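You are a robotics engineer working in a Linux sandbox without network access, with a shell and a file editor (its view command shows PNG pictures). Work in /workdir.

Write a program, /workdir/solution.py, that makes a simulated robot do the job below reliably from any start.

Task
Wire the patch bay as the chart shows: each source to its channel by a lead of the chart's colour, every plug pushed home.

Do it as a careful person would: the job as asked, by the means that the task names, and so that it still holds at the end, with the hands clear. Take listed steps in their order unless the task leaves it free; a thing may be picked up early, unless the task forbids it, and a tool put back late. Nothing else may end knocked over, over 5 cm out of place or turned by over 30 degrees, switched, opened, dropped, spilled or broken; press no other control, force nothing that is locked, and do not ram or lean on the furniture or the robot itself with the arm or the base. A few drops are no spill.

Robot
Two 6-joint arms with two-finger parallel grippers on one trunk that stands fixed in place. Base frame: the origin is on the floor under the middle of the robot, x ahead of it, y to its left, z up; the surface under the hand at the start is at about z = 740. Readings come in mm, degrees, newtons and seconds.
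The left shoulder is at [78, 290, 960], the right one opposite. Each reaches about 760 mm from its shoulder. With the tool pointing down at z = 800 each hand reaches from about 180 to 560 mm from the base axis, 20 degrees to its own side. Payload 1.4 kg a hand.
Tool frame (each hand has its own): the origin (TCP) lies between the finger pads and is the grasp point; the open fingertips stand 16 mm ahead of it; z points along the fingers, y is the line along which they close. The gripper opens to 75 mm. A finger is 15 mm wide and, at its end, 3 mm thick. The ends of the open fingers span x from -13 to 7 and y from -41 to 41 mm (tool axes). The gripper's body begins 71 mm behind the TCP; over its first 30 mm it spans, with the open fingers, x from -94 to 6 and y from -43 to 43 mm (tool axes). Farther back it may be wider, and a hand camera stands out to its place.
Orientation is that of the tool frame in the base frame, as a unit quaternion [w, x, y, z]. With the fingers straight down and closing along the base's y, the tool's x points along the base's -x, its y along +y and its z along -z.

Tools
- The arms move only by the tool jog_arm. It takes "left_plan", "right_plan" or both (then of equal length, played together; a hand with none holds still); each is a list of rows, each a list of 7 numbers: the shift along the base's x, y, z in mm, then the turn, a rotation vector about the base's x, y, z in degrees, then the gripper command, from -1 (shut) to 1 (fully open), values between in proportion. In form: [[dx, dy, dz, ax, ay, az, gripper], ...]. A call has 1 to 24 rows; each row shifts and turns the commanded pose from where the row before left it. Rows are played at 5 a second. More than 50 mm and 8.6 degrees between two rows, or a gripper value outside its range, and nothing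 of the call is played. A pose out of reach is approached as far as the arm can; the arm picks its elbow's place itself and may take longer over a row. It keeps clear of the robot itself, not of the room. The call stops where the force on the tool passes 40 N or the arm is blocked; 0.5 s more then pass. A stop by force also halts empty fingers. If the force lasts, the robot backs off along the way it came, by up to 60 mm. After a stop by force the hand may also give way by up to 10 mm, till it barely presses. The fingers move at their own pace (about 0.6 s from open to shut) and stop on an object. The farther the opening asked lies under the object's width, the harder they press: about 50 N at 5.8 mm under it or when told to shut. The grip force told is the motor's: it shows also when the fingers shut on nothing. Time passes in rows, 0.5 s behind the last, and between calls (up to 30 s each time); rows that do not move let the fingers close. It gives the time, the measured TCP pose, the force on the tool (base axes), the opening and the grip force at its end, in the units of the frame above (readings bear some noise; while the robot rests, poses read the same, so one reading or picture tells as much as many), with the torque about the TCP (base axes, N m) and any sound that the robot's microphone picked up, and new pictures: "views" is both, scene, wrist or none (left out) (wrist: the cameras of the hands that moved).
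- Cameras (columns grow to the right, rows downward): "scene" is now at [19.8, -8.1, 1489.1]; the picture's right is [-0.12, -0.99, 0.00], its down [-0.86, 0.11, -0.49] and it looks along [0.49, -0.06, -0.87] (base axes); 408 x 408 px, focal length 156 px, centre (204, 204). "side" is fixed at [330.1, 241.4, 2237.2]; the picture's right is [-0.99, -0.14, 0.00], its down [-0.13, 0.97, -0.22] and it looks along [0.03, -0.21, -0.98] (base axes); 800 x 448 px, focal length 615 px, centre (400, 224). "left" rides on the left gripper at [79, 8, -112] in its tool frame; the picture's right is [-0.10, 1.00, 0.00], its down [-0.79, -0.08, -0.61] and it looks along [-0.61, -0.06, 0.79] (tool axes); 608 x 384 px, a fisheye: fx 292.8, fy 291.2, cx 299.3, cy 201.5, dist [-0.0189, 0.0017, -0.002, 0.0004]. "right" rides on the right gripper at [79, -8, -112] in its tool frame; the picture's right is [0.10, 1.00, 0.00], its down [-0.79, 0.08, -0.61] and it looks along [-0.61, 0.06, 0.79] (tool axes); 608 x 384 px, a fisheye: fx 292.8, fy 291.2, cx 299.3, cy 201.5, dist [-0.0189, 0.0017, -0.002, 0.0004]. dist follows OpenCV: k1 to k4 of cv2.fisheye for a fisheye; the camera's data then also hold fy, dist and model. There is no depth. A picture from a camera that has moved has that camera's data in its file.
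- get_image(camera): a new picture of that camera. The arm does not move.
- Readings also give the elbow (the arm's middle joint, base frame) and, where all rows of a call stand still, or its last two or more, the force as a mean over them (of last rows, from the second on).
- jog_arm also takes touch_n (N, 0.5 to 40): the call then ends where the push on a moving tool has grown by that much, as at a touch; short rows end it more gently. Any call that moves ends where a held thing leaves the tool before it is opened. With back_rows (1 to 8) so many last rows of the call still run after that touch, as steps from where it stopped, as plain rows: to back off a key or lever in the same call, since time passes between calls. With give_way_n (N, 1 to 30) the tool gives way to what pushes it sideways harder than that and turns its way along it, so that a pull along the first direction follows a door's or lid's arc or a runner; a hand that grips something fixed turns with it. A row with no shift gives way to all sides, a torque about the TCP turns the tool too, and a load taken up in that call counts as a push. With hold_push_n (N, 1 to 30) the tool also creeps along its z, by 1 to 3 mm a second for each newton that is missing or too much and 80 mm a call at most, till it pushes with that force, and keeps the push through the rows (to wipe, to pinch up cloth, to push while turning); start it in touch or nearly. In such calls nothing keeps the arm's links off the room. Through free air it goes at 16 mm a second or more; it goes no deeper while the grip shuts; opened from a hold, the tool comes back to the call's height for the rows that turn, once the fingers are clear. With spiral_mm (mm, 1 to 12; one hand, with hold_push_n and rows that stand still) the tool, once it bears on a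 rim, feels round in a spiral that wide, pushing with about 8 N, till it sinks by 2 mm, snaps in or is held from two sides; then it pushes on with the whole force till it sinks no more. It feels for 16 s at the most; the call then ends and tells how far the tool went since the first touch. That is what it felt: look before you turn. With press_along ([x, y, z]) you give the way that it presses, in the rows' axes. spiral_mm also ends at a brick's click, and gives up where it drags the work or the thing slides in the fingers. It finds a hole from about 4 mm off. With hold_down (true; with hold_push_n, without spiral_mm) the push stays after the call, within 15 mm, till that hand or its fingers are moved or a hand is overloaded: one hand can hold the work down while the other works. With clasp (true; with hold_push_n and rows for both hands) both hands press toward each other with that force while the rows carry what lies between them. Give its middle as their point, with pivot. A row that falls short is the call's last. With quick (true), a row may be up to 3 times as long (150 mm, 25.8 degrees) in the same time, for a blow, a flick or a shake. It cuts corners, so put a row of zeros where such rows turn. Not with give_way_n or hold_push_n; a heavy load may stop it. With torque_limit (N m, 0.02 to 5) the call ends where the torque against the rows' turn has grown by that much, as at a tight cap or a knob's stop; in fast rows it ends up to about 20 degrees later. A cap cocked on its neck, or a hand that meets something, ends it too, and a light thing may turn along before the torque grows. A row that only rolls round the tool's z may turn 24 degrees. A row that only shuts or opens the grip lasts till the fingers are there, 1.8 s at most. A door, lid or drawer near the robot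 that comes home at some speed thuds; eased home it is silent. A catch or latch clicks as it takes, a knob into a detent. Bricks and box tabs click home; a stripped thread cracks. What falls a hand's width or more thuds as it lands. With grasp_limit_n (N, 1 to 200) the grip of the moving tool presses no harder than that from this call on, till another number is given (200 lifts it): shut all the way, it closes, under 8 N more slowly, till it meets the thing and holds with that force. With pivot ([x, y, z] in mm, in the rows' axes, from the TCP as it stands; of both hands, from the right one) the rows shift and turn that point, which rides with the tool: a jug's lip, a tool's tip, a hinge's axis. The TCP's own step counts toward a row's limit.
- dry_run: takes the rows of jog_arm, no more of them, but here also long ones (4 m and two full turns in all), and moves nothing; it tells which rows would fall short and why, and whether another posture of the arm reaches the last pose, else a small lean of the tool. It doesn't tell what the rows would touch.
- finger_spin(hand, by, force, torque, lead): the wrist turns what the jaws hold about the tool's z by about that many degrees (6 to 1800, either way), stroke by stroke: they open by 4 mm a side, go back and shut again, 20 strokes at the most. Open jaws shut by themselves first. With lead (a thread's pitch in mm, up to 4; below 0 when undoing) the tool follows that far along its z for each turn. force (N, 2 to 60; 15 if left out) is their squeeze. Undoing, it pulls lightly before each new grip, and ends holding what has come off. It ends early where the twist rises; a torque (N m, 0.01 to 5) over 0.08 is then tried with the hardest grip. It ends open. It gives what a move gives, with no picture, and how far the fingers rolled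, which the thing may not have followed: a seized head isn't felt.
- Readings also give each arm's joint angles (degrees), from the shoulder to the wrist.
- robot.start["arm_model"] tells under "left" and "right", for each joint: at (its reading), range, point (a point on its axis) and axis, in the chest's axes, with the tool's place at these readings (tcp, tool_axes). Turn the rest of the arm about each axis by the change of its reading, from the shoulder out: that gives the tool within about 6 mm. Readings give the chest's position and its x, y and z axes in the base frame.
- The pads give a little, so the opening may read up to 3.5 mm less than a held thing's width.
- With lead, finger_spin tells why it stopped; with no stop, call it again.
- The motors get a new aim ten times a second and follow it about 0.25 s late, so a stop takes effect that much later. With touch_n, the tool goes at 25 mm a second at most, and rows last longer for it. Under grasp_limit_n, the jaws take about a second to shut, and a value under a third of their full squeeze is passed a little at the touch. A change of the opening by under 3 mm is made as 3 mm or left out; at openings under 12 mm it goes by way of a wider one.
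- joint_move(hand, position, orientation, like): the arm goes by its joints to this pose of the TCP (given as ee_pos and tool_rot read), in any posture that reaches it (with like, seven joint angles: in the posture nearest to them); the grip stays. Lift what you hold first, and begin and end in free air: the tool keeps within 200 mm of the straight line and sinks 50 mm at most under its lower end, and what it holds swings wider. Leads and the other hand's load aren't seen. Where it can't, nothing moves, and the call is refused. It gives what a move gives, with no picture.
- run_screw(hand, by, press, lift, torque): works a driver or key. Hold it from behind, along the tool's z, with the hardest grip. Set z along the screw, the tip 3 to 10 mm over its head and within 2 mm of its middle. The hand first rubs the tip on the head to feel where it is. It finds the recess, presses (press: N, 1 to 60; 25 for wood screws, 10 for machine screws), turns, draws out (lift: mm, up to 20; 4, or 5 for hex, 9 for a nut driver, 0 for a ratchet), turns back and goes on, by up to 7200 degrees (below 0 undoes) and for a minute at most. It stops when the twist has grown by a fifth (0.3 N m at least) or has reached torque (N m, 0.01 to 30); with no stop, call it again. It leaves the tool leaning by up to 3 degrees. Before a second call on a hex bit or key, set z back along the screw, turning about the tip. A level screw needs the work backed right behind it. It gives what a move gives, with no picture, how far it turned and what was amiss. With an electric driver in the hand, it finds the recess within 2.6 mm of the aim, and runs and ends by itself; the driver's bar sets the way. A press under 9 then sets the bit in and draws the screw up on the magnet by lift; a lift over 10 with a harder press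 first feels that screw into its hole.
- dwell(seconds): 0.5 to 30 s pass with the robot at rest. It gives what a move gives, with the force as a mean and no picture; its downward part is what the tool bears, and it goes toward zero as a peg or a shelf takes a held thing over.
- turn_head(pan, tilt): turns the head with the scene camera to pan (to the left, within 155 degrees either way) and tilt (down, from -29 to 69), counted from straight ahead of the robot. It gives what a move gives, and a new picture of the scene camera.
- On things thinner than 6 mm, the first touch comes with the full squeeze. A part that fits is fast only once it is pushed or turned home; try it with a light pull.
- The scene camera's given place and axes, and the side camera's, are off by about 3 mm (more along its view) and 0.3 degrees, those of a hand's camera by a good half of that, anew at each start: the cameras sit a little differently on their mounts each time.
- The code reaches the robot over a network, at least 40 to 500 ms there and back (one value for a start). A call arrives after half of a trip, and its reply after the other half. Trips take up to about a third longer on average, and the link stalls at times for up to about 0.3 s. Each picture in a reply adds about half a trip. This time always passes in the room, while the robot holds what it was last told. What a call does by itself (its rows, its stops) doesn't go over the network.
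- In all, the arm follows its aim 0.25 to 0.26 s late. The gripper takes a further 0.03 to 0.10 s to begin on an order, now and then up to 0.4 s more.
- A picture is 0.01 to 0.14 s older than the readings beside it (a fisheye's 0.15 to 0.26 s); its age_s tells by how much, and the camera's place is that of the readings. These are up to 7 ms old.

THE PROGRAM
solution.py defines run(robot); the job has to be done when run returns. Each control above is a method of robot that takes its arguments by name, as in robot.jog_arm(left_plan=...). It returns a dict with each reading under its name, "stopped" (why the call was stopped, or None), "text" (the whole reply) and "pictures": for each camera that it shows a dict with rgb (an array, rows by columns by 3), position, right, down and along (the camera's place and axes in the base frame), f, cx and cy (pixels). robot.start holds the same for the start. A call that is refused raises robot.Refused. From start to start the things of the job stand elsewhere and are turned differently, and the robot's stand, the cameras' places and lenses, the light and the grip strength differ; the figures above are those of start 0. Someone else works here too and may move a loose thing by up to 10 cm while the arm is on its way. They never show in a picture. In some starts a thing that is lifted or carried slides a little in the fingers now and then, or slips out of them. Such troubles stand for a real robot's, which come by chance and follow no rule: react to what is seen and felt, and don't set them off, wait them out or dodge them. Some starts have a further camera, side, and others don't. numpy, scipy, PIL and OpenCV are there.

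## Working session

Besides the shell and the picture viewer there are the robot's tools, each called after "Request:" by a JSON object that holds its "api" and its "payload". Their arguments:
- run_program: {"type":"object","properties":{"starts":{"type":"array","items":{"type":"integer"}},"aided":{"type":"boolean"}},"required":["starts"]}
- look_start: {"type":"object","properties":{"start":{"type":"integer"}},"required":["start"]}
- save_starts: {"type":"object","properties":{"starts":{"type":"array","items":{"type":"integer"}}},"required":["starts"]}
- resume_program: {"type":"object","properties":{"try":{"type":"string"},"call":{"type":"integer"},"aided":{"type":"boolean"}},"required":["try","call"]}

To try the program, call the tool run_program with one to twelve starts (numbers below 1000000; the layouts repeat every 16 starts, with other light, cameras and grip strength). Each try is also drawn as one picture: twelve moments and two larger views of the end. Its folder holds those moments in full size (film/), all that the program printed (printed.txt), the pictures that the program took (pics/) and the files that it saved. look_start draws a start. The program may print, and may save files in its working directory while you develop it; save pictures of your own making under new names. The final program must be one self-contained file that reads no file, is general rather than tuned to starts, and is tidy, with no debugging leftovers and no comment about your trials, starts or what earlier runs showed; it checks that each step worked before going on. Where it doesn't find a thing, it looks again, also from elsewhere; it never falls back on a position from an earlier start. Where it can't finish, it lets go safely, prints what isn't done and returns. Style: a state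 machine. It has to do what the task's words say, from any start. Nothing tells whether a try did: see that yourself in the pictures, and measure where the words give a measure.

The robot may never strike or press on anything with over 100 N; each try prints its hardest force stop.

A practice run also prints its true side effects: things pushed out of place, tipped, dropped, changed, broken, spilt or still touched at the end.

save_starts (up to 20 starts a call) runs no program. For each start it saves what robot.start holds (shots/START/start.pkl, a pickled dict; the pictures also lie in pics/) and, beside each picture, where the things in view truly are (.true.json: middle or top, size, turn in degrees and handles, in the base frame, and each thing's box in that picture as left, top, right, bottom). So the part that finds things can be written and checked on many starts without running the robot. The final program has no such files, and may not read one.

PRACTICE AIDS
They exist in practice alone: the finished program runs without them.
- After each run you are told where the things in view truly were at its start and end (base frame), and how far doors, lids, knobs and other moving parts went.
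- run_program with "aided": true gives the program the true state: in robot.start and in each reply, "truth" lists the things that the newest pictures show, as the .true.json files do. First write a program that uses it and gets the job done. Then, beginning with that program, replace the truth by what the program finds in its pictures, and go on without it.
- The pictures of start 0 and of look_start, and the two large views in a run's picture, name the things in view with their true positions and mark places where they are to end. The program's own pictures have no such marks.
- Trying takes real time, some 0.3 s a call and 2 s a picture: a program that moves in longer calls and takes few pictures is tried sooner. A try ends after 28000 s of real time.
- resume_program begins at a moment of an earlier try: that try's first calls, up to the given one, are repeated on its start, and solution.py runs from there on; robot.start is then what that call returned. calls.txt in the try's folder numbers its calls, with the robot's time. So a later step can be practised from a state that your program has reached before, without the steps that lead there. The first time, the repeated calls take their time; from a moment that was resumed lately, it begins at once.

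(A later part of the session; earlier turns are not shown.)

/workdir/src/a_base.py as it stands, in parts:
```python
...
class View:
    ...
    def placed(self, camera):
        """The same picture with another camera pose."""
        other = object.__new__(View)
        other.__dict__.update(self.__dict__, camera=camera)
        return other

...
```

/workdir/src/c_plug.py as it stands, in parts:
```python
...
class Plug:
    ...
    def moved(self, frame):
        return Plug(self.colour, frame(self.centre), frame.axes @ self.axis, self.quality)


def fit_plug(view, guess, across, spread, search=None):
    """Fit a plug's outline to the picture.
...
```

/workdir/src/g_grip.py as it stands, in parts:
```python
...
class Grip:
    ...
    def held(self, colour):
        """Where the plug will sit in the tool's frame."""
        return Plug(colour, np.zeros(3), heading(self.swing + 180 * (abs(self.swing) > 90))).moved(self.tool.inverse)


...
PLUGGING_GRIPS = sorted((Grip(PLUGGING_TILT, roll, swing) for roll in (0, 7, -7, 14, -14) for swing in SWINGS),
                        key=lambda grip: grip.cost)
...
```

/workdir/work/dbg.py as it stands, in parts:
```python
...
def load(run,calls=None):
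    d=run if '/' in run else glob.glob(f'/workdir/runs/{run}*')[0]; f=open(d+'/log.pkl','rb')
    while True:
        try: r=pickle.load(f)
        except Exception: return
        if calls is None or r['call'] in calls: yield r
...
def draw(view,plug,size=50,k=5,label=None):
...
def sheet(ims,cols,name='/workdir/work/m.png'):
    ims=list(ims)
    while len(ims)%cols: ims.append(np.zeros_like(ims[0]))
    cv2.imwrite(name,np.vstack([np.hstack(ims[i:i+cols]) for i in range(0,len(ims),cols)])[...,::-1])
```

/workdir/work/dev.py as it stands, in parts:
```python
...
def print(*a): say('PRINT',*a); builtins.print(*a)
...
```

```bash
cd /workdir && cat work/mk.py work/dev.py work/dbg.py work/pics.py work/e9.py; ls runs 2>/dev/null; ls work
```

```text
import sys,pickle,glob,base64
s=''.join(open(f).read() for f in sorted(glob.glob('/workdir/src/[a-y]_*.py')))
s+=open('/workdir/work/dev.py').read()
for f in sys.argv[1:]:
    if ':' in f:
        run,call=f.split(':'); exec(open('/workdir/work/dbg.py').read().replace('src=','_src=').replace('compile(src','compile(_src'))
        r=[r for r in load(run) if r['kind']=='state' and r['call']<=int(call)][-1]; print('resume at call',r['call'])
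        s+='\nRESUME=%r\nCALL[0]=%d\n'%(base64.b64encode(r['blob']),r['call'])
    else: s+=open(f).read()
open('/workdir/solution.py','w').write(s)

# ===== development harness =====
import pickle,time,sys,types,base64,zlib,traceback,builtins
np.set_printoptions(precision=1,suppress=True,linewidth=220)
_F=open('out.txt','w'); LOG=[]; CALL=[0]; NOW=[0.0]; _LF=open('log.pkl','wb')
def say(*a): _F.write('[%d %.0fs] '%(CALL[0],NOW[0])+' '.join(map(str,a))+'\n'); _F.flush()
def print(*a): say('PRINT',*a); builtins.print(*a)
_m=types.ModuleType('sol'); sys.modules['sol']=_m
def _pack(v):
    d=dict(v.__dict__); d['rgb']=cv2.imencode('.jpg',v.rgb,[cv2.IMWRITE_JPEG_QUALITY,97,cv2.IMWRITE_JPEG_SAMPLING_FACTOR,cv2.IMWRITE_JPEG_SAMPLING_FACTOR_444])[1].tobytes()
    d['layers']={'clear':cv2.imencode('.png',v.layers['clear'].astype(np.uint8))[1].tobytes()}; return d
def _unpack(v,d):
    v.__dict__.update(d); v.rgb=cv2.imdecode(np.frombuffer(d['rgb'],np.uint8),1); v.layers={'clear':cv2.imdecode(np.frombuffer(d['layers']['clear'],np.uint8),0).astype(np.float32)}
View.__getstate__=_pack; View.__setstate__=_unpack
Arm.__getstate__=lambda s:{k:v for k,v in s.__dict__.items() if k!='robot'}
for _k,_v in list(globals().items()):
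    if isinstance(_v,type) and _v.__module__==__name__: _v.__module__='sol'; setattr(_m,_k,_v)
def record(kind,**k): pickle.dump(dict(k,kind=kind,call=CALL[0],t=NOW[0]),_LF); _LF.flush()
_take=Arm.take
def take(s,reply):
    aim=s.aim; _take(s,reply); CALL[0]+=1; NOW[0]=reply['t']
    who=[f.name for f in traceback.extract_stack()[:-1] if f.name not in ('play','run','<module>','take','wrapped')][-4:]
    F=reply.get(s.hand+'_mean force',reply[s.hand+'_wrist_force'])
    extra=[l for l in reply['text'].split('\n') if l.split(':')[0] not in reply or 'sound' in l]
    pic=s.hand in reply['pictures']
    say(' ',s.hand[0],'/'.join(who),s.pose.origin,angles_of(s.pose.axes),'lag',aim-s.reading,'F',F,'w',s.width,'PIC'*pic,reply['stopped'] or '',extra or '')
    record('call',hand=s.hand,who=who,aim=aim,reading=s.reading,pose=s.pose,F=F,width=s.width,view=s.view if pic else None,mount=s.mount)
Arm.take=take
def snapshot(obj): record('state',blob=zlib.compress(pickle.dumps(obj)))

def _wrap(cls,name,f):
    old=getattr(cls,name)
    def wrapped(self,*a,**k):
        r=old(self,*a,**k); f(self,r,*a); return r
    setattr(cls,name,wrapped)
def hs(p):
    q=p.moved(PLUGGING_GRIPS[0].tool); return '%s pitch %.1f yaw %.1f q %.2f'%(q.centre,np.degrees(np.arcsin(q.axis[2])),q.yaw,p.quality)
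def ls(l): return l.colour[0]+'/'.join('(%d,%d,%d)'%(*p.centre[:2],p.yaw) for p in l.plugs)
_wrap(Fitter,'tip_place',lambda s,r,arm,j:say('TIP',j,r,'held',hs(arm.held),'dir',100*(s.seen_bay.axes.T@arm.pose.axes@arm.held.axis)[1:],'bay',s.seen_bay([0,0,50]),'%.1f'%yaw_of(s.seen_bay.axes[:,0])))
_wrap(Fitter,'pick',lambda s,r,arm,p,g:say('PICKED',p.colour,p.centre,round(p.yaw),(g.tilt,g.roll,g.swing),'w',arm.width,hs(arm.held)))
_wrap(Fitter,'depth_seen',lambda s,r,v,b,j,c:say('DEPTH',j,r))
_wrap(Cell,'note',lambda s,r,v:say('LEADS',' '.join(map(ls,s.leads))))
import sys,pickle,glob,time,types,zlib,os
src=''.join(open(f).read() for f in sorted(glob.glob('/workdir/src/[a-y]_*.py')))
exec(compile(src,'sol','exec'))
np.set_printoptions(precision=2,suppress=True,linewidth=200)
_m=types.ModuleType('sol'); sys.modules['sol']=_m; _m.__dict__.update(globals())
def _unpack(v,d):
    v.__dict__.update(d); v.rgb=cv2.imdecode(np.frombuffer(d['rgb'],np.uint8),1); v.layers={'clear':cv2.imdecode(np.frombuffer(d['layers']['clear'],np.uint8),0).astype(np.float32)}
View.__setstate__=_unpack
def load(run,calls=None):
    d=run if '/' in run else glob.glob(f'/workdir/runs/{run}*')[0]; f=open(d+'/log.pkl','rb')
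    while True:
        try: r=pickle.load(f)
        except Exception: return
        if calls is None or r['call'] in calls: yield r
def state(run,call=10**9): return pickle.loads(zlib.decompress([r['blob'] for r in load(run) if r['kind']=='state' and r['call']<=call][-1]))
def qmat(q): return Rotation.from_quat([q[1],q[2],q[3],q[0]]).as_matrix()
def draw(view,plug,size=50,k=5,label=None):
    uv,n,w=plug_edges(view,plug.centre,plug.axis,14); c=np.round(view.project(plug.centre)).astype(int)
    big=cv2.copyMakeBorder(view.rgb,200,200,200,200,0); c=np.clip(c,-100,[700,480])
    im=cv2.resize(big[200+c[1]-size:200+c[1]+size,200+c[0]-size:200+c[0]+size],None,fx=k,fy=k,interpolation=cv2.INTER_CUBIC)
    im=(255*(im/255.)**0.7).astype(np.uint8)
    pin,_=outline(view.camera.origin,plug.centre,plug.axis,(17,47),(3.2,3.2),6)
    for p,ww in list(zip(uv,w))+[(p,-1) for p in view.project(pin)]:
        if ww: cv2.circle(im,tuple(np.round((p-c+size+0.5)*k-0.5).astype(int).tolist()),1,(0,255,0) if ww>0 else (255,0,255),-1)
    im=im[::-1,::-1].copy()
    if label: cv2.putText(im,label,(3,14),0,0.5,(0,255,255),1)
    return im
def upright_pic(view,label='',k=1.0):
    im=cv2.resize(view.rgb[::-1,::-1],None,fx=k,fy=k,interpolation=cv2.INTER_AREA if k<1 else cv2.INTER_CUBIC); cv2.putText(im,str(label),(3,16),0,0.55,(0,255,255),2); return im
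def sheet(ims,cols,name='/workdir/work/m.png'):
    ims=list(ims)
    while len(ims)%cols: ims.append(np.zeros_like(ims[0]))
    cv2.imwrite(name,np.vstack([np.hstack(ims[i:i+cols]) for i in range(0,len(ims),cols)])[...,::-1])
exec(open('/workdir/work/dbg.py').read())
# run cols scale calls...
C=set()
for a in sys.argv[4:]: C|=set(range(int(a.split('-')[0]),int(a.split('-')[-1])+1))
sheet([upright_pic(r['view'],'%d %s %s'%(r['call'],r['hand'][0],r['who'][-2:][0]),float(sys.argv[3])) for r in load(sys.argv[1],C) if r['kind']=='call' and r['view'] is not None],int(sys.argv[2]))
def best(c,arm,leads):
    o=[(g.cost,i,k,p,g) for i,l in enumerate(leads) for k,p in enumerate(l.plugs) for g in PLUGGING_GRIPS if arm.room(g.on(p))>2 and arm.room(c.hover(g.on(p)))>0 and c.hand_clearance(g.on(p))>5]
    o=min(o,key=lambda x:x[:3]); return o[3],o[4]
def plug_in(c,arm,j,col):
    c.enter(arm,j); c.seat(arm,j); c.release(arm); c.see_bay(arm); c.depth_seen(arm.view,c.seen_bay,j,col); c.filled[j]=col
def run(robot):
    c=Fitter(robot); c.find_bay(); c.calibrate(); say('cal',c.bay.origin,yaw_of(c.bay.axes[:,0])); R=c.right
    for x in (330,300,280,260):
        for y,yaw in ((0,0),(0,40),(-100,-20)):
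            p=Frame([x,y,765],attitude(yaw,42)); h=R.chain.pose(R.aim)
            t=robot.dry_run(right_plan=[[*map(float,p.origin-h.origin),*map(float,turn_vector(p.axes@h.axes.T)),-1.0]])['text']
            say('DRY',x,y,yaw,'room %.0f clr %.0f'%(R.room(p),c.hand_clearance(p)),t[:200].replace('\n',' | '))
    c.survey(c.bay([-110,60,0]),R); snapshot(c)
    lead=min((l for l in c.leads if l.colour=='blue'),key=lambda l:np.linalg.norm(l.plugs[0].centre-c.bay([-110,80,0])))
    p,g=best(c,R,[lead]); c.pick(R,p,g); c.leads.remove(lead)
    land=Plug('blue',c.bay([-100,-100,7]),c.bay.axes@heading(-40)); cord=cord_between(jack_plug(c.bay,3,'blue'),land)
    c.carry(R,lead.points.mean(0),c.touchdown(land))
    T=c.touchdown(land); L=c.left
    L.move(c.gaze(np.array([300,c.bay.origin[1]+330,960]),T+[0,0,200]),look=True); record('hang',view=L.view,T=T,pose=R.pose,held=R.held); L.look(); L.move(c.rest_pose(L))
    c.lay(R,land,cord,c.over_jack(R.held,3),look=True); snapshot(c)
    plug_in(c,R,3,'blue'); snapshot(c)
    c.survey(land.centre,R); say('wanted',land.centre,land.yaw)
    lead=min((l for l in c.leads if l.colour=='blue'),key=lambda l:l.plugs[0].gap(land))
    p,g=best(c,R,[lead]); c.pick(R,p,g); c.leads.remove(lead)
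    o=c.over_jack(R.held,14); R.move(R.pose.nudged((o.origin[2]-R.pose.origin[2])*UP),o,speed=25,look=True); snapshot(c)
    plug_in(c,R,14,'blue'); c.survey(c.bay([-90,0,0]),R); snapshot(c)
002_start0
003_start0
003_start11
003_start6
004_start0
005_start0
006_start0
007_start0
008_start0
009_start0
009_start6
010_start0
010_start6
011_start1
011_start10
011_start11
011_start12
011_start13
011_start2
011_start3
011_start4
011_start5
011_start7
011_start8
011_start9
012_start0
012_start3
012_start6
a.png
b.png
c.png
cal0.pkl
cal11.pkl
cal6.pkl
caldata.pkl
dbg.py
dev.py
e1.py
e2.py
e3.py
e4.py
e4b.py
e5.py
e6.py
e7.py
e8.py
e9.py
explib.py
geo.py
kin.py
leads0.pkl
leads1.pkl
leads10.pkl
leads11.pkl
leads12.pkl
leads13.pkl
leads2.pkl
leads3.pkl
leads4.pkl
leads5.pkl
leads6.pkl
leads7.pkl
leads8.pkl
leads9.pkl
m.png
mk.py
mont.py
o0.png
o1.png
o2.png
o3.png
pics.py
t1.py
t10.py
t11.py
t12.py
t13.py
t14.py
t15.py
t16.py
t17.py
t18.py
t19.py
t2.py
t20.py
t21.py
t22.py
t3.py
t4.py
t5.py
t6.py
t7.py
t8.py
t9.py
xlib.py
```

```bash
cd /workdir && grep -v "^\[[0-9]* [0-9]*s\]   " runs/012_start6/out.txt | cut -c1-260; sed -n 14,45p runs/012_start6/out.txt | cut -c1-200; python work/pics.py 012_start6 3 0.8 14-36
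```

```text
[11 40s] cal [ 503.  -196.7  740. ] 3.1319939865036033
[11 40s] DRY 330 0 0 room 36 clr 53 right hand would fall short: row 1 (row 1: the arm would meet the other arm; short by 164.0 mm and 9.0 degrees; no clear posture reaches the last pose from here; it does with the tool turned by [8.0, 
[11 40s] DRY 330 0 40 room 23 clr 72 right hand would fall short: row 1 (row 1: the arm would meet the other arm; short by 120.0 mm and 13.0 degrees; no clear posture reaches the last pose from here; it does with the tool turned by [13.0
[11 40s] DRY 330 -100 -20 room 24 clr 52 right hand would fall short: row 1 (row 1: the arm would meet the other arm; short by 39.0 mm and 3.0 degrees; no clear posture reaches the last pose from here; it does with the tool turned by [10.0, 
[11 40s] DRY 300 0 0 room 33 clr 23 right hand would fall short: row 1 (row 1: the arm would meet the other arm; short by 132.0 mm and 8.0 degrees; no clear posture reaches the last pose from here; it does with the tool turned by [8.0, 
[11 40s] DRY 300 0 40 room 19 clr 42 right hand would fall short: row 1 (row 1: the arm would meet the other arm; short by 11.0 mm and 1.0 degrees; no clear posture reaches the last pose from here; it does with the tool turned by [-13.0,
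[11 40s] DRY 300 -100 -20 room 20 clr 22 right hand would fall short: row 1 (row 1: the arm would meet the robot's body; short by 108.0 mm and 7.0 degrees; no clear posture reaches the last pose from here; it does with the tool turned by [-5
[11 40s] DRY 280 0 0 room 31 clr 3 right hand would fall short: row 1 (row 1: the arm would meet the robot's body; short by 134.0 mm and 8.0 degrees; no clear posture reaches the last pose from here)
[11 40s] DRY 280 0 40 room 16 clr 22 right hand would fall short: row 1 (row 1: the arm would meet the robot's body; short by 132.0 mm and 15.0 degrees; no clear posture reaches the last pose from here; it does with the tool turned by [9
[11 40s] DRY 280 -100 -20 room 18 clr 2 right hand would fall short: row 1 (row 1: the arm would meet the robot's body; short by 112.0 mm and 7.0 degrees; no clear posture reaches the last pose from here)
[11 40s] DRY 260 0 0 room 30 clr -17 right hand would fall short: row 1 (row 1: the arm would meet the robot's body; short by 134.0 mm and 8.0 degrees; no clear posture reaches the last pose from here; it does with the tool turned by [8.
[11 40s] DRY 260 0 40 room 14 clr 2 right hand would fall short: row 1 (row 1: the arm would meet the robot's body; short by 136.0 mm and 15.0 degrees; no clear posture reaches the last pose from here; it does with the tool turned by [1
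[11 40s] DRY 260 -100 -20 room 17 clr -18 right hand would fall short: row 1 (row 1: the arm would meet the robot's body; short by 112.0 mm and 7.0 degrees; no clear posture reaches the last pose from here)
[13 53s] LEADS y(513,-481,97)/(473,-487,97) b(456,-80,101)/(416,-88,100) r(436,-367,110)/(398,-381,110) y(500,111,-93)/(460,113,-93) b(403,44,-84)/(363,39,-84) r(547,99,-98)
[19 69s] PICKED blue [416.9 -88.2 746.6] 101 (42.0, 0, 0) w 11.9 [-14.6   0.2  -0.7] pitch -11.9 yaw -0.3 q 0.46
[27 101s] TIP 3 [-4.6  1.9 -9.6] held [-11.8   2.   -2.2] pitch -18.9 yaw 1.3 q 0.74 dir [ 3.5 -2.4] bay [ 503.1 -197.5  794.9] 2.8
[28 104s] TIP 3 [-4.8 -0.7  0.1] held [-9.7  1.7 -2.9] pitch -19.2 yaw 1.2 q 0.78 dir [ 0.2 -0.6] bay [ 503.4 -197.2  795.2] 2.8
[30 108s] TIP 3 [ 7.9 -0.5 -2.9] held [-6.1  2.5 -5.1] pitch -19.2 yaw 0.9 q 0.79 dir [ 0.4 -1.8] bay [ 501.6 -195.4  791.8] 3.7
[34 119s] TIP 3 [10.  -0.2 -4.3] held [-4.4  2.6 -6.2] pitch -19.5 yaw 1.1 q 0.84 dir [ 0.7 -2.4] bay [ 502.9 -195.8  791.8] 3.5
[35 121s] TIP 3 [13.9 -0.5 -4.1] held [-0.8  2.7 -7.5] pitch -19.0 yaw 0.6 q 0.83 dir [ 0.  -1.5] bay [ 503.9 -196.   793.1] 3.4
[36 124s] TIP 3 [16.2 -0.6 -4. ] held [ 1.4  2.8 -8.3] pitch -18.7 yaw 0.4 q 0.81 dir [-0.2 -1. ] bay [ 504.8 -196.5  793.7] 3.3
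[37 126s] TIP 3 [17.4 -1.4 -6.4] held [ 1.1  3.  -9.8] pitch -17.4 yaw -0.7 q 0.59 dir [-2.1  0.9] bay [ 505.4 -196.9  794.8] 3.4
[38 128s] TIP 3 [16.7 -1.7 -6.5] held [ 0.3  3.1 -9.8] pitch -16.7 yaw -1.3 q 0.60 dir [-2.9  1.9] bay [ 505.4 -196.8  794.7] 3.3
[45 143s] DEPTH 3 None
[46 148s] LEADS y(500,111,-93)/(460,113,-93) b(403,44,-84)/(363,39,-84) r(547,99,-98) b(453,-162,0)/(406,-296,-44) y(500,-488,94)/(460,-492,94) r(390,-382,108)/(428,-370,110) b(583,-527,96) b(549,-520,92)
[46 148s] wanted [ 408.6 -302.   747. ] -36.86800601349639
[51 162s] PICKED blue [ 406.8 -296.6  746.9] -45 (42.0, 0, 0) w 12.1 [-19.4   0.2   5.4] pitch -3.8 yaw 1.4 q 0.54
[54 172s] TIP 14 [-8.5  1.3 -4.2] held [-14.5   0.5   7.4] pitch -11.6 yaw 2.5 q 0.63 dir [ 1.1 -2.4] bay [ 504.  -197.1  796.2] 3.1
[55 175s] TIP 14 [-4.6  1.4 -4. ] held [-11.1   0.5   6.7] pitch -11.2 yaw 2.7 q 0.70 dir [ 0.5 -0.3] bay [ 504.6 -198.5  796.1] 2.6
[56 178s] TIP 14 [-5.  -2.8 -6.2] held [-5.7  0.5  5.5] pitch -10.0 yaw 2.3 q 0.62 dir [-0.5 -0.3] bay [ 502.4 -198.9  793.4] 2.7
[57 182s] TIP 14 [7.5 0.4 5.6] held [ 6.9  2.1 -0.5] pitch 1.8 yaw 2.5 q 0.65 dir [ 0.4 20.5] bay [ 504.6 -198.6  796.2] 2.7
[58 185s] TIP 14 [-9.3 -1.6 -0. ] held [4.9 2.5 0.2] pitch 1.2 yaw 0.8 q 0.69 dir [-2.8 -1.4] bay [ 505.2 -198.9  794.8] 2.7
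[60 189s] TIP 14 [9.6 0.4 1.3] held [1.8 2.3 1. ] pitch 0.9 yaw 0.0 q 0.70 dir [-3.4 -0.7] bay [ 502.1 -195.3  792.4] 3.3
[64 200s] TIP 14 [10.6  0.6  1.7] held [-0.4  2.1  1.3] pitch -0.4 yaw 0.4 q 0.69 dir [-2.6 -2. ] bay [ 503.8 -195.2  793.7] 3.6
[65 202s] TIP 14 [11.5  0.6  1.3] held [0.4 2.1 1.1] pitch -0.6 yaw 0.4 q 0.68 dir [-2.4 -2.3] bay [ 505.  -195.1  795. ] 3.9
[66 205s] TIP 14 [12.4  0.8  1.4] held [1.1 2.2 1. ] pitch -0.3 yaw 0.6 q 0.70 dir [-1.8 -1.9] bay [ 505.4 -194.9  795.4] 3.9
[67 207s] TIP 14 [12.4  0.8  1.3] held [1.  2.3 0.9] pitch -0.3 yaw 0.5 q 0.68 dir [-2.  -1.9] bay [ 505.5 -194.8  795.6] 3.8
[68 210s] TIP 14 [11.   0.8  1.6] held [-0.3  2.2  1.2] pitch -0.4 yaw 0.4 q 0.70 dir [-2.1 -2.1] bay [ 505.4 -194.9  795.4] 4.0
[75 225s] DEPTH 14 10.874021991528934
[76 229s] LEADS y(500,111,-93)/(460,113,-93) r(547,99,-98) y(513,-486,97)/(473,-490,97) b(404,44,-84)/(364,39,-83) r(398,-383,110)/(436,-369,110) b(454,-161,10) b(563,-514,95)
[11 40s] DRY 330 0 40 room 23 clr 72 right hand would fall short: row 1 (row 1: the arm would meet the other arm; short by 120.0 mm and 13.0 degrees; no clear posture reaches the last pose from here; 
[11 40s] DRY 330 -100 -20 room 24 clr 52 right hand would fall short: row 1 (row 1: the arm would meet the other arm; short by 39.0 mm and 3.0 degrees; no clear posture reaches the last pose from here
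[11 40s] DRY 300 0 0 room 33 clr 23 right hand would fall short: row 1 (row 1: the arm would meet the other arm; short by 132.0 mm and 8.0 degrees; no clear posture reaches the last pose from here; it
[11 40s] DRY 300 0 40 room 19 clr 42 right hand would fall short: row 1 (row 1: the arm would meet the other arm; short by 11.0 mm and 1.0 degrees; no clear posture reaches the last pose from here; it
[11 40s] DRY 300 -100 -20 room 20 clr 22 right hand would fall short: row 1 (row 1: the arm would meet the robot's body; short by 108.0 mm and 7.0 degrees; no clear posture reaches the last pose from 
[11 40s] DRY 280 0 0 room 31 clr 3 right hand would fall short: row 1 (row 1: the arm would meet the robot's body; short by 134.0 mm and 8.0 degrees; no clear posture reaches the last pose from here)
[11 40s] DRY 280 0 40 room 16 clr 22 right hand would fall short: row 1 (row 1: the arm would meet the robot's body; short by 132.0 mm and 15.0 degrees; no clear posture reaches the last pose from her
[11 40s] DRY 280 -100 -20 room 18 clr 2 right hand would fall short: row 1 (row 1: the arm would meet the robot's body; short by 112.0 mm and 7.0 degrees; no clear posture reaches the last pose from h
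[11 40s] DRY 260 0 0 room 30 clr -17 right hand would fall short: row 1 (row 1: the arm would meet the robot's body; short by 134.0 mm and 8.0 degrees; no clear posture reaches the last pose from here
[11 40s] DRY 260 0 40 room 14 clr 2 right hand would fall short: row 1 (row 1: the arm would meet the robot's body; short by 136.0 mm and 15.0 degrees; no clear posture reaches the last pose from here
[11 40s] DRY 260 -100 -20 room 17 clr -18 right hand would fall short: row 1 (row 1: the arm would meet the robot's body; short by 112.0 mm and 7.0 degrees; no clear posture reaches the last pose from
[12 49s]   l travel/step_aside/travel/move [ 299.1  481.5 1007.5] [15.7 14.5  0.1] lag [-0.3  0.7 -1.   0.9 -1.  -1. ] F [-2.9, -3.7, -2.8] w 0.0   
[13 53s]   r survey/look_from/travel/move [ 402.2 -141.7  931.3] [ 0.2 -5.5  0. ] lag [ 0.3  0.9 -0.8  0.5 -0.5  0.6] F [-6.22, -2.83, -1.9] w 0.0 PIC  
[13 53s] LEADS y(513,-481,97)/(473,-487,97) b(456,-80,101)/(416,-88,100) r(436,-367,110)/(398,-381,110) y(500,111,-93)/(460,113,-93) b(403,44,-84)/(363,39,-84) r(547,99,-98)
[14 58s]   r _run_code/pick/travel/move [ 410.3 -112.3  912.3] [63.  23.8  0.2] lag [ -6.6  18.8   4.9 -11.1 -27.7 -44. ] F [5.0, 3.5, 0.0] w 28.0   
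[15 61s]   r _run_code/pick/travel/move [419.7 -92.2 800.7] [100.3  41.6  -0.6] lag [-0.4  1.4  0.4 -0.1 -1.2 -1. ] F [0.14, 0.36, 2.28] w 28.0 PIC  
[16 64s]   r _run_module_as_main/_run_code/pick/settle [412.1 -93.5 766.3] [97.3 41.2  0.1] lag [-0.4  1.3  0.8 -0.9 -1.4 -0.8] F [-0.7, -0.2, 2.1] w 28.0   
[17 66s]   r _run_module_as_main/_run_code/pick/move [410.4 -93.  756.3] [97.4 42.   0.6] lag [ 0.7  3.   0.8 -3.2 -0.5 -0.9] F [-1.7, -5.8, 11.2] w 28.1   
[18 67s]   r _run_module_as_main/_run_code/pick/grip [410.3 -89.2 757.3] [97.6 43.5  0.5] lag [ 0.8  2.8  0.8 -2.6  0.1 -0.9] F [-1.31, -4.07, 9.88] w 12.2   
[19 69s]   r _run_module_as_main/_run_code/pick/move [409.1 -89.6 788.9] [98.2 41.8  0.2] lag [ 0.2 -1.4 -1.1  0.9  0.5 -0.7] F [0.12, 0.16, -2.67] w 11.9 PIC  
[19 69s] PICKED blue [416.9 -88.2 746.6] 101 (42.0, 0, 0) w 11.9 [-14.6   0.2  -0.7] pitch -11.9 yaw -0.3 q 0.46
[20 74s]   r _run_module_as_main/_run_code/carry/move [ 438.3 -116.  1147.8] [26.  56.1  0.3] lag [-31.    9.5   2.2  -9.4   1.    0.5] F [1.9, -0.4, 4.4] w 11.9   
[21 78s]   r _run_module_as_main/_run_code/carry/move [ 523.5 -345.5 1098.5] [-6.5 54.1  1. ] lag [ 0.2  1.2  0.5 -1.4  0.6  0.1] F [-0.18, -0.68, 1.83] w 11.9   
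[22 83s]   l _run_module_as_main/_run_code/move [340.4   9.2 994.9] [-71.1  70.9  -0.8] lag [ 0.3  0.8 -1.2 -1.  -0.8  0.4] F [-3.55, 2.55, -0.63] w 0.0 PIC  
[23 84s]   l _run_module_as_main/_run_code/look [340.4   9.2 994.9] [-71.1  70.9  -0.8] lag [ 0.3  0.8 -1.2 -1.  -0.8  0.4] F [-3.44, 2.78, -0.59] w 0.0 PIC  
[24 90s]   l _run_module_as_main/_run_code/move [ 298.7  479.1 1008. ] [15.6 14.5 -0.5] lag [-0.4  0.9 -1.1  0.6  0.8  0.3] F [-2.8, -2.7, -2.8] w 0.0   
[25 95s]   r _run_module_as_main/_run_code/lay/move [ 422.1 -156.2  880.8] [ 3.3 52.9  0.4] lag [ 0.3  1.  -1.2 -1.3  0.9  0.2] F [-3.14, -3.15, 0.61] w 11.9 PIC  
[26 98s]   r _run_code/plug_in/enter/move [ 423.1 -158.3  816.4] [ 4.5 59.7 -0.8] lag [ 0.1  1.1  0.3 -1.6  0.9 -0.5] F [1.3, -0.4, 3.1] w 11.9   
[27 101s]   r _run_code/plug_in/enter/settle [ 445.3 -158.2  817.7] [ 3.7 60.2 -0.3] lag [-0.4  0.8 -0.9  0.6 -0.6 -0.8] F [-3.22, -1.02, 1.69] w 11.9 PIC  
[27 101s] TIP 3 [-4.6  1.9 -9.6] held [-11.8   2.   -2.2] pitch -18.9 yaw 1.3 q 0.74 dir [ 3.5 -2.4] bay [ 503.1 -197.5  794.9] 2.8
[28 104s]   r _run_code/plug_in/enter/settle [ 442.7 -158.8  826.5] [ 1.8 61.6 -0.2] lag [-0.5  1.  -1.1  0.7 -0.6 -0.6] F [-3.68, -1.12, 2.26] w 11.9 PIC  
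[28 104s] TIP 3 [-4.8 -0.7  0.1] held [-9.7  1.7 -2.9] pitch -19.2 yaw 1.2 q 0.78 dir [ 0.2 -0.6] bay [ 503.4 -197.2  795.2] 2.8
```

View /workdir/work/m.png

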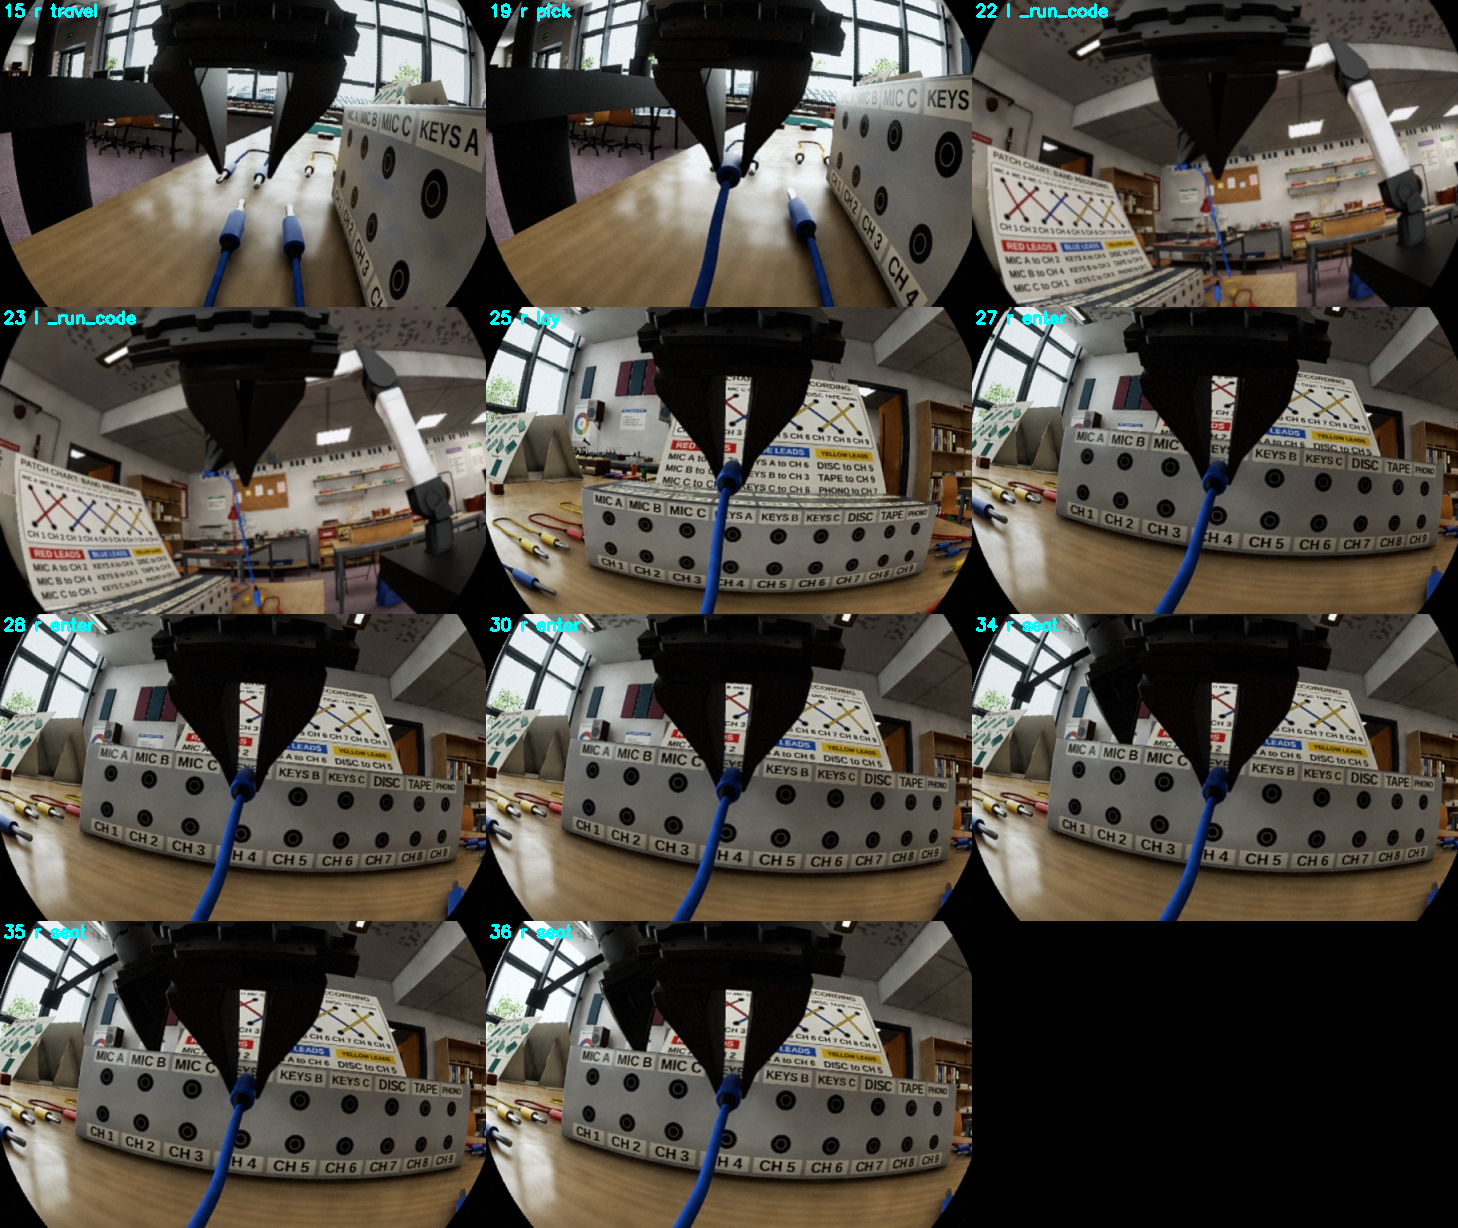

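```bash
cd /workdir && cat > work/t23.py <<'E'
exec(open('/workdir/work/dbg.py').read())
ims=[]
for run,calls in (('012_start0',None),('012_start6',None)):
    n=0
    for r in load(run):
        if r['kind']=='call' and r['view'] is not None and r['hand']=='right' and 10<r['width']<14:
            n+=1
            v=r['view'].placed(r['mount']); g=PLUGGING_GRIPS[0].held('blue')
            f=fit_plug(v,g,np.array([0,1.,0]),(6,2,3,2,5),((-6,-3,0,3,6),(0,),(-3,-1.5,0,1.5,3),(0,),(-8,-4,0,4,8)))
            q=f.moved(PLUGGING_GRIPS[0].tool)
            lab='%d %s p%.0f q%.2f'%(r['call'],np.round(q.centre,1),np.degrees(np.arcsin(q.axis[2])),f.quality)
            print(run,lab)
            if r['call'] in (19,25,28,34,51,54,57,66) or (run[-1]=='0' and n%3==1): ims.append(draw(v,f,36,5,lab))
sheet(ims,4)
E
python work/t23.py
```

```text
012_start0 19 [ 0.6 -0.4  1.9] p2 q0.67
012_start0 25 [-9.6  0.   1.8] p-0 q0.68
012_start0 27 [-5.4  0.2  1.4] p2 q0.66
012_start0 28 [-6.1  0.1  1.5] p2 q0.63
012_start0 29 [-5.9  0.2  1.4] p1 q0.64
012_start0 30 [-7.6  0.1  1.8] p2 q0.64
012_start0 32 [-5.8  0.1  1.7] p3 q0.67
012_start0 36 [-3.4  0.   1.7] p5 q0.71
012_start0 37 [-3.7  0.   1.7] p5 q0.72
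012_start0 38 [-4.9  0.1  1.5] p3 q0.70
012_start0 51 [-4.9  0.5 -0.3] p-2 q0.75
012_start0 52 [ 1.6  0.2 -1.9] p-1 q0.61
012_start0 54 [-11.    0.2   2.4] p-3 q0.72
012_start0 55 [-8.2  0.1  1.8] p-3 q0.68
012_start0 57 [-10.8   0.2   2.3] p-2 q0.72
012_start0 61 [-7.9  0.2  2. ] p0 q0.68
012_start0 62 [ 1.1  0.1 -0.9] p1 q0.68
012_start0 63 [-10.1   0.1   2.2] p-2 q0.70
012_start6 19 [-11.2   0.4  -1.6] p-11 q0.45
012_start6 25 [-5.   1.  -0.4] p-0 q0.51
012_start6 27 [-9.9  1.4  1. ] p-1 q0.57
012_start6 28 [-7.5  1.6  0.4] p0 q0.56
012_start6 30 [-8.8  1.5  0.6] p0 q0.55
012_start6 34 [-9.6  1.3  1. ] p0 q0.53
012_start6 35 [-12.1   1.2   1.5] p1 q0.56
012_start6 36 [-8.2  1.6  0.4] p2 q0.53
012_start6 37 [-4.4  1.6 -0.6] p5 q0.51
012_start6 38 [-3.5  1.7 -1. ] p6 q0.56
012_start6 51 [-18.5   0.2   5.2] p-4 q0.54
012_start6 52 [-2.1  0.9  2.6] p-6 q0.53
012_start6 54 [2.7 1.7 1.9] p-4 q0.51
012_start6 55 [-8.6  0.8  3.2] p-1 q0.56
012_start6 56 [-2.2  1.2  1.8] p1 q0.52
012_start6 57 [5.8 2.  0.1] p3 q0.64
012_start6 58 [-6.4  1.2  3.1] p-0 q0.55
012_start6 60 [-0.4  1.9  1.5] p1 q0.61
012_start6 64 [0.9 1.9 1. ] p-0 q0.61
012_start6 65 [-8.2  1.   0.3] p9 q0.51
012_start6 66 [-9.5  1.   3.1] p-1 q0.51
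012_start6 67 [-5.6  1.3 -0.4] p10 q0.47
012_start6 68 [-4.   1.3 -0.8] p10 q0.55
```

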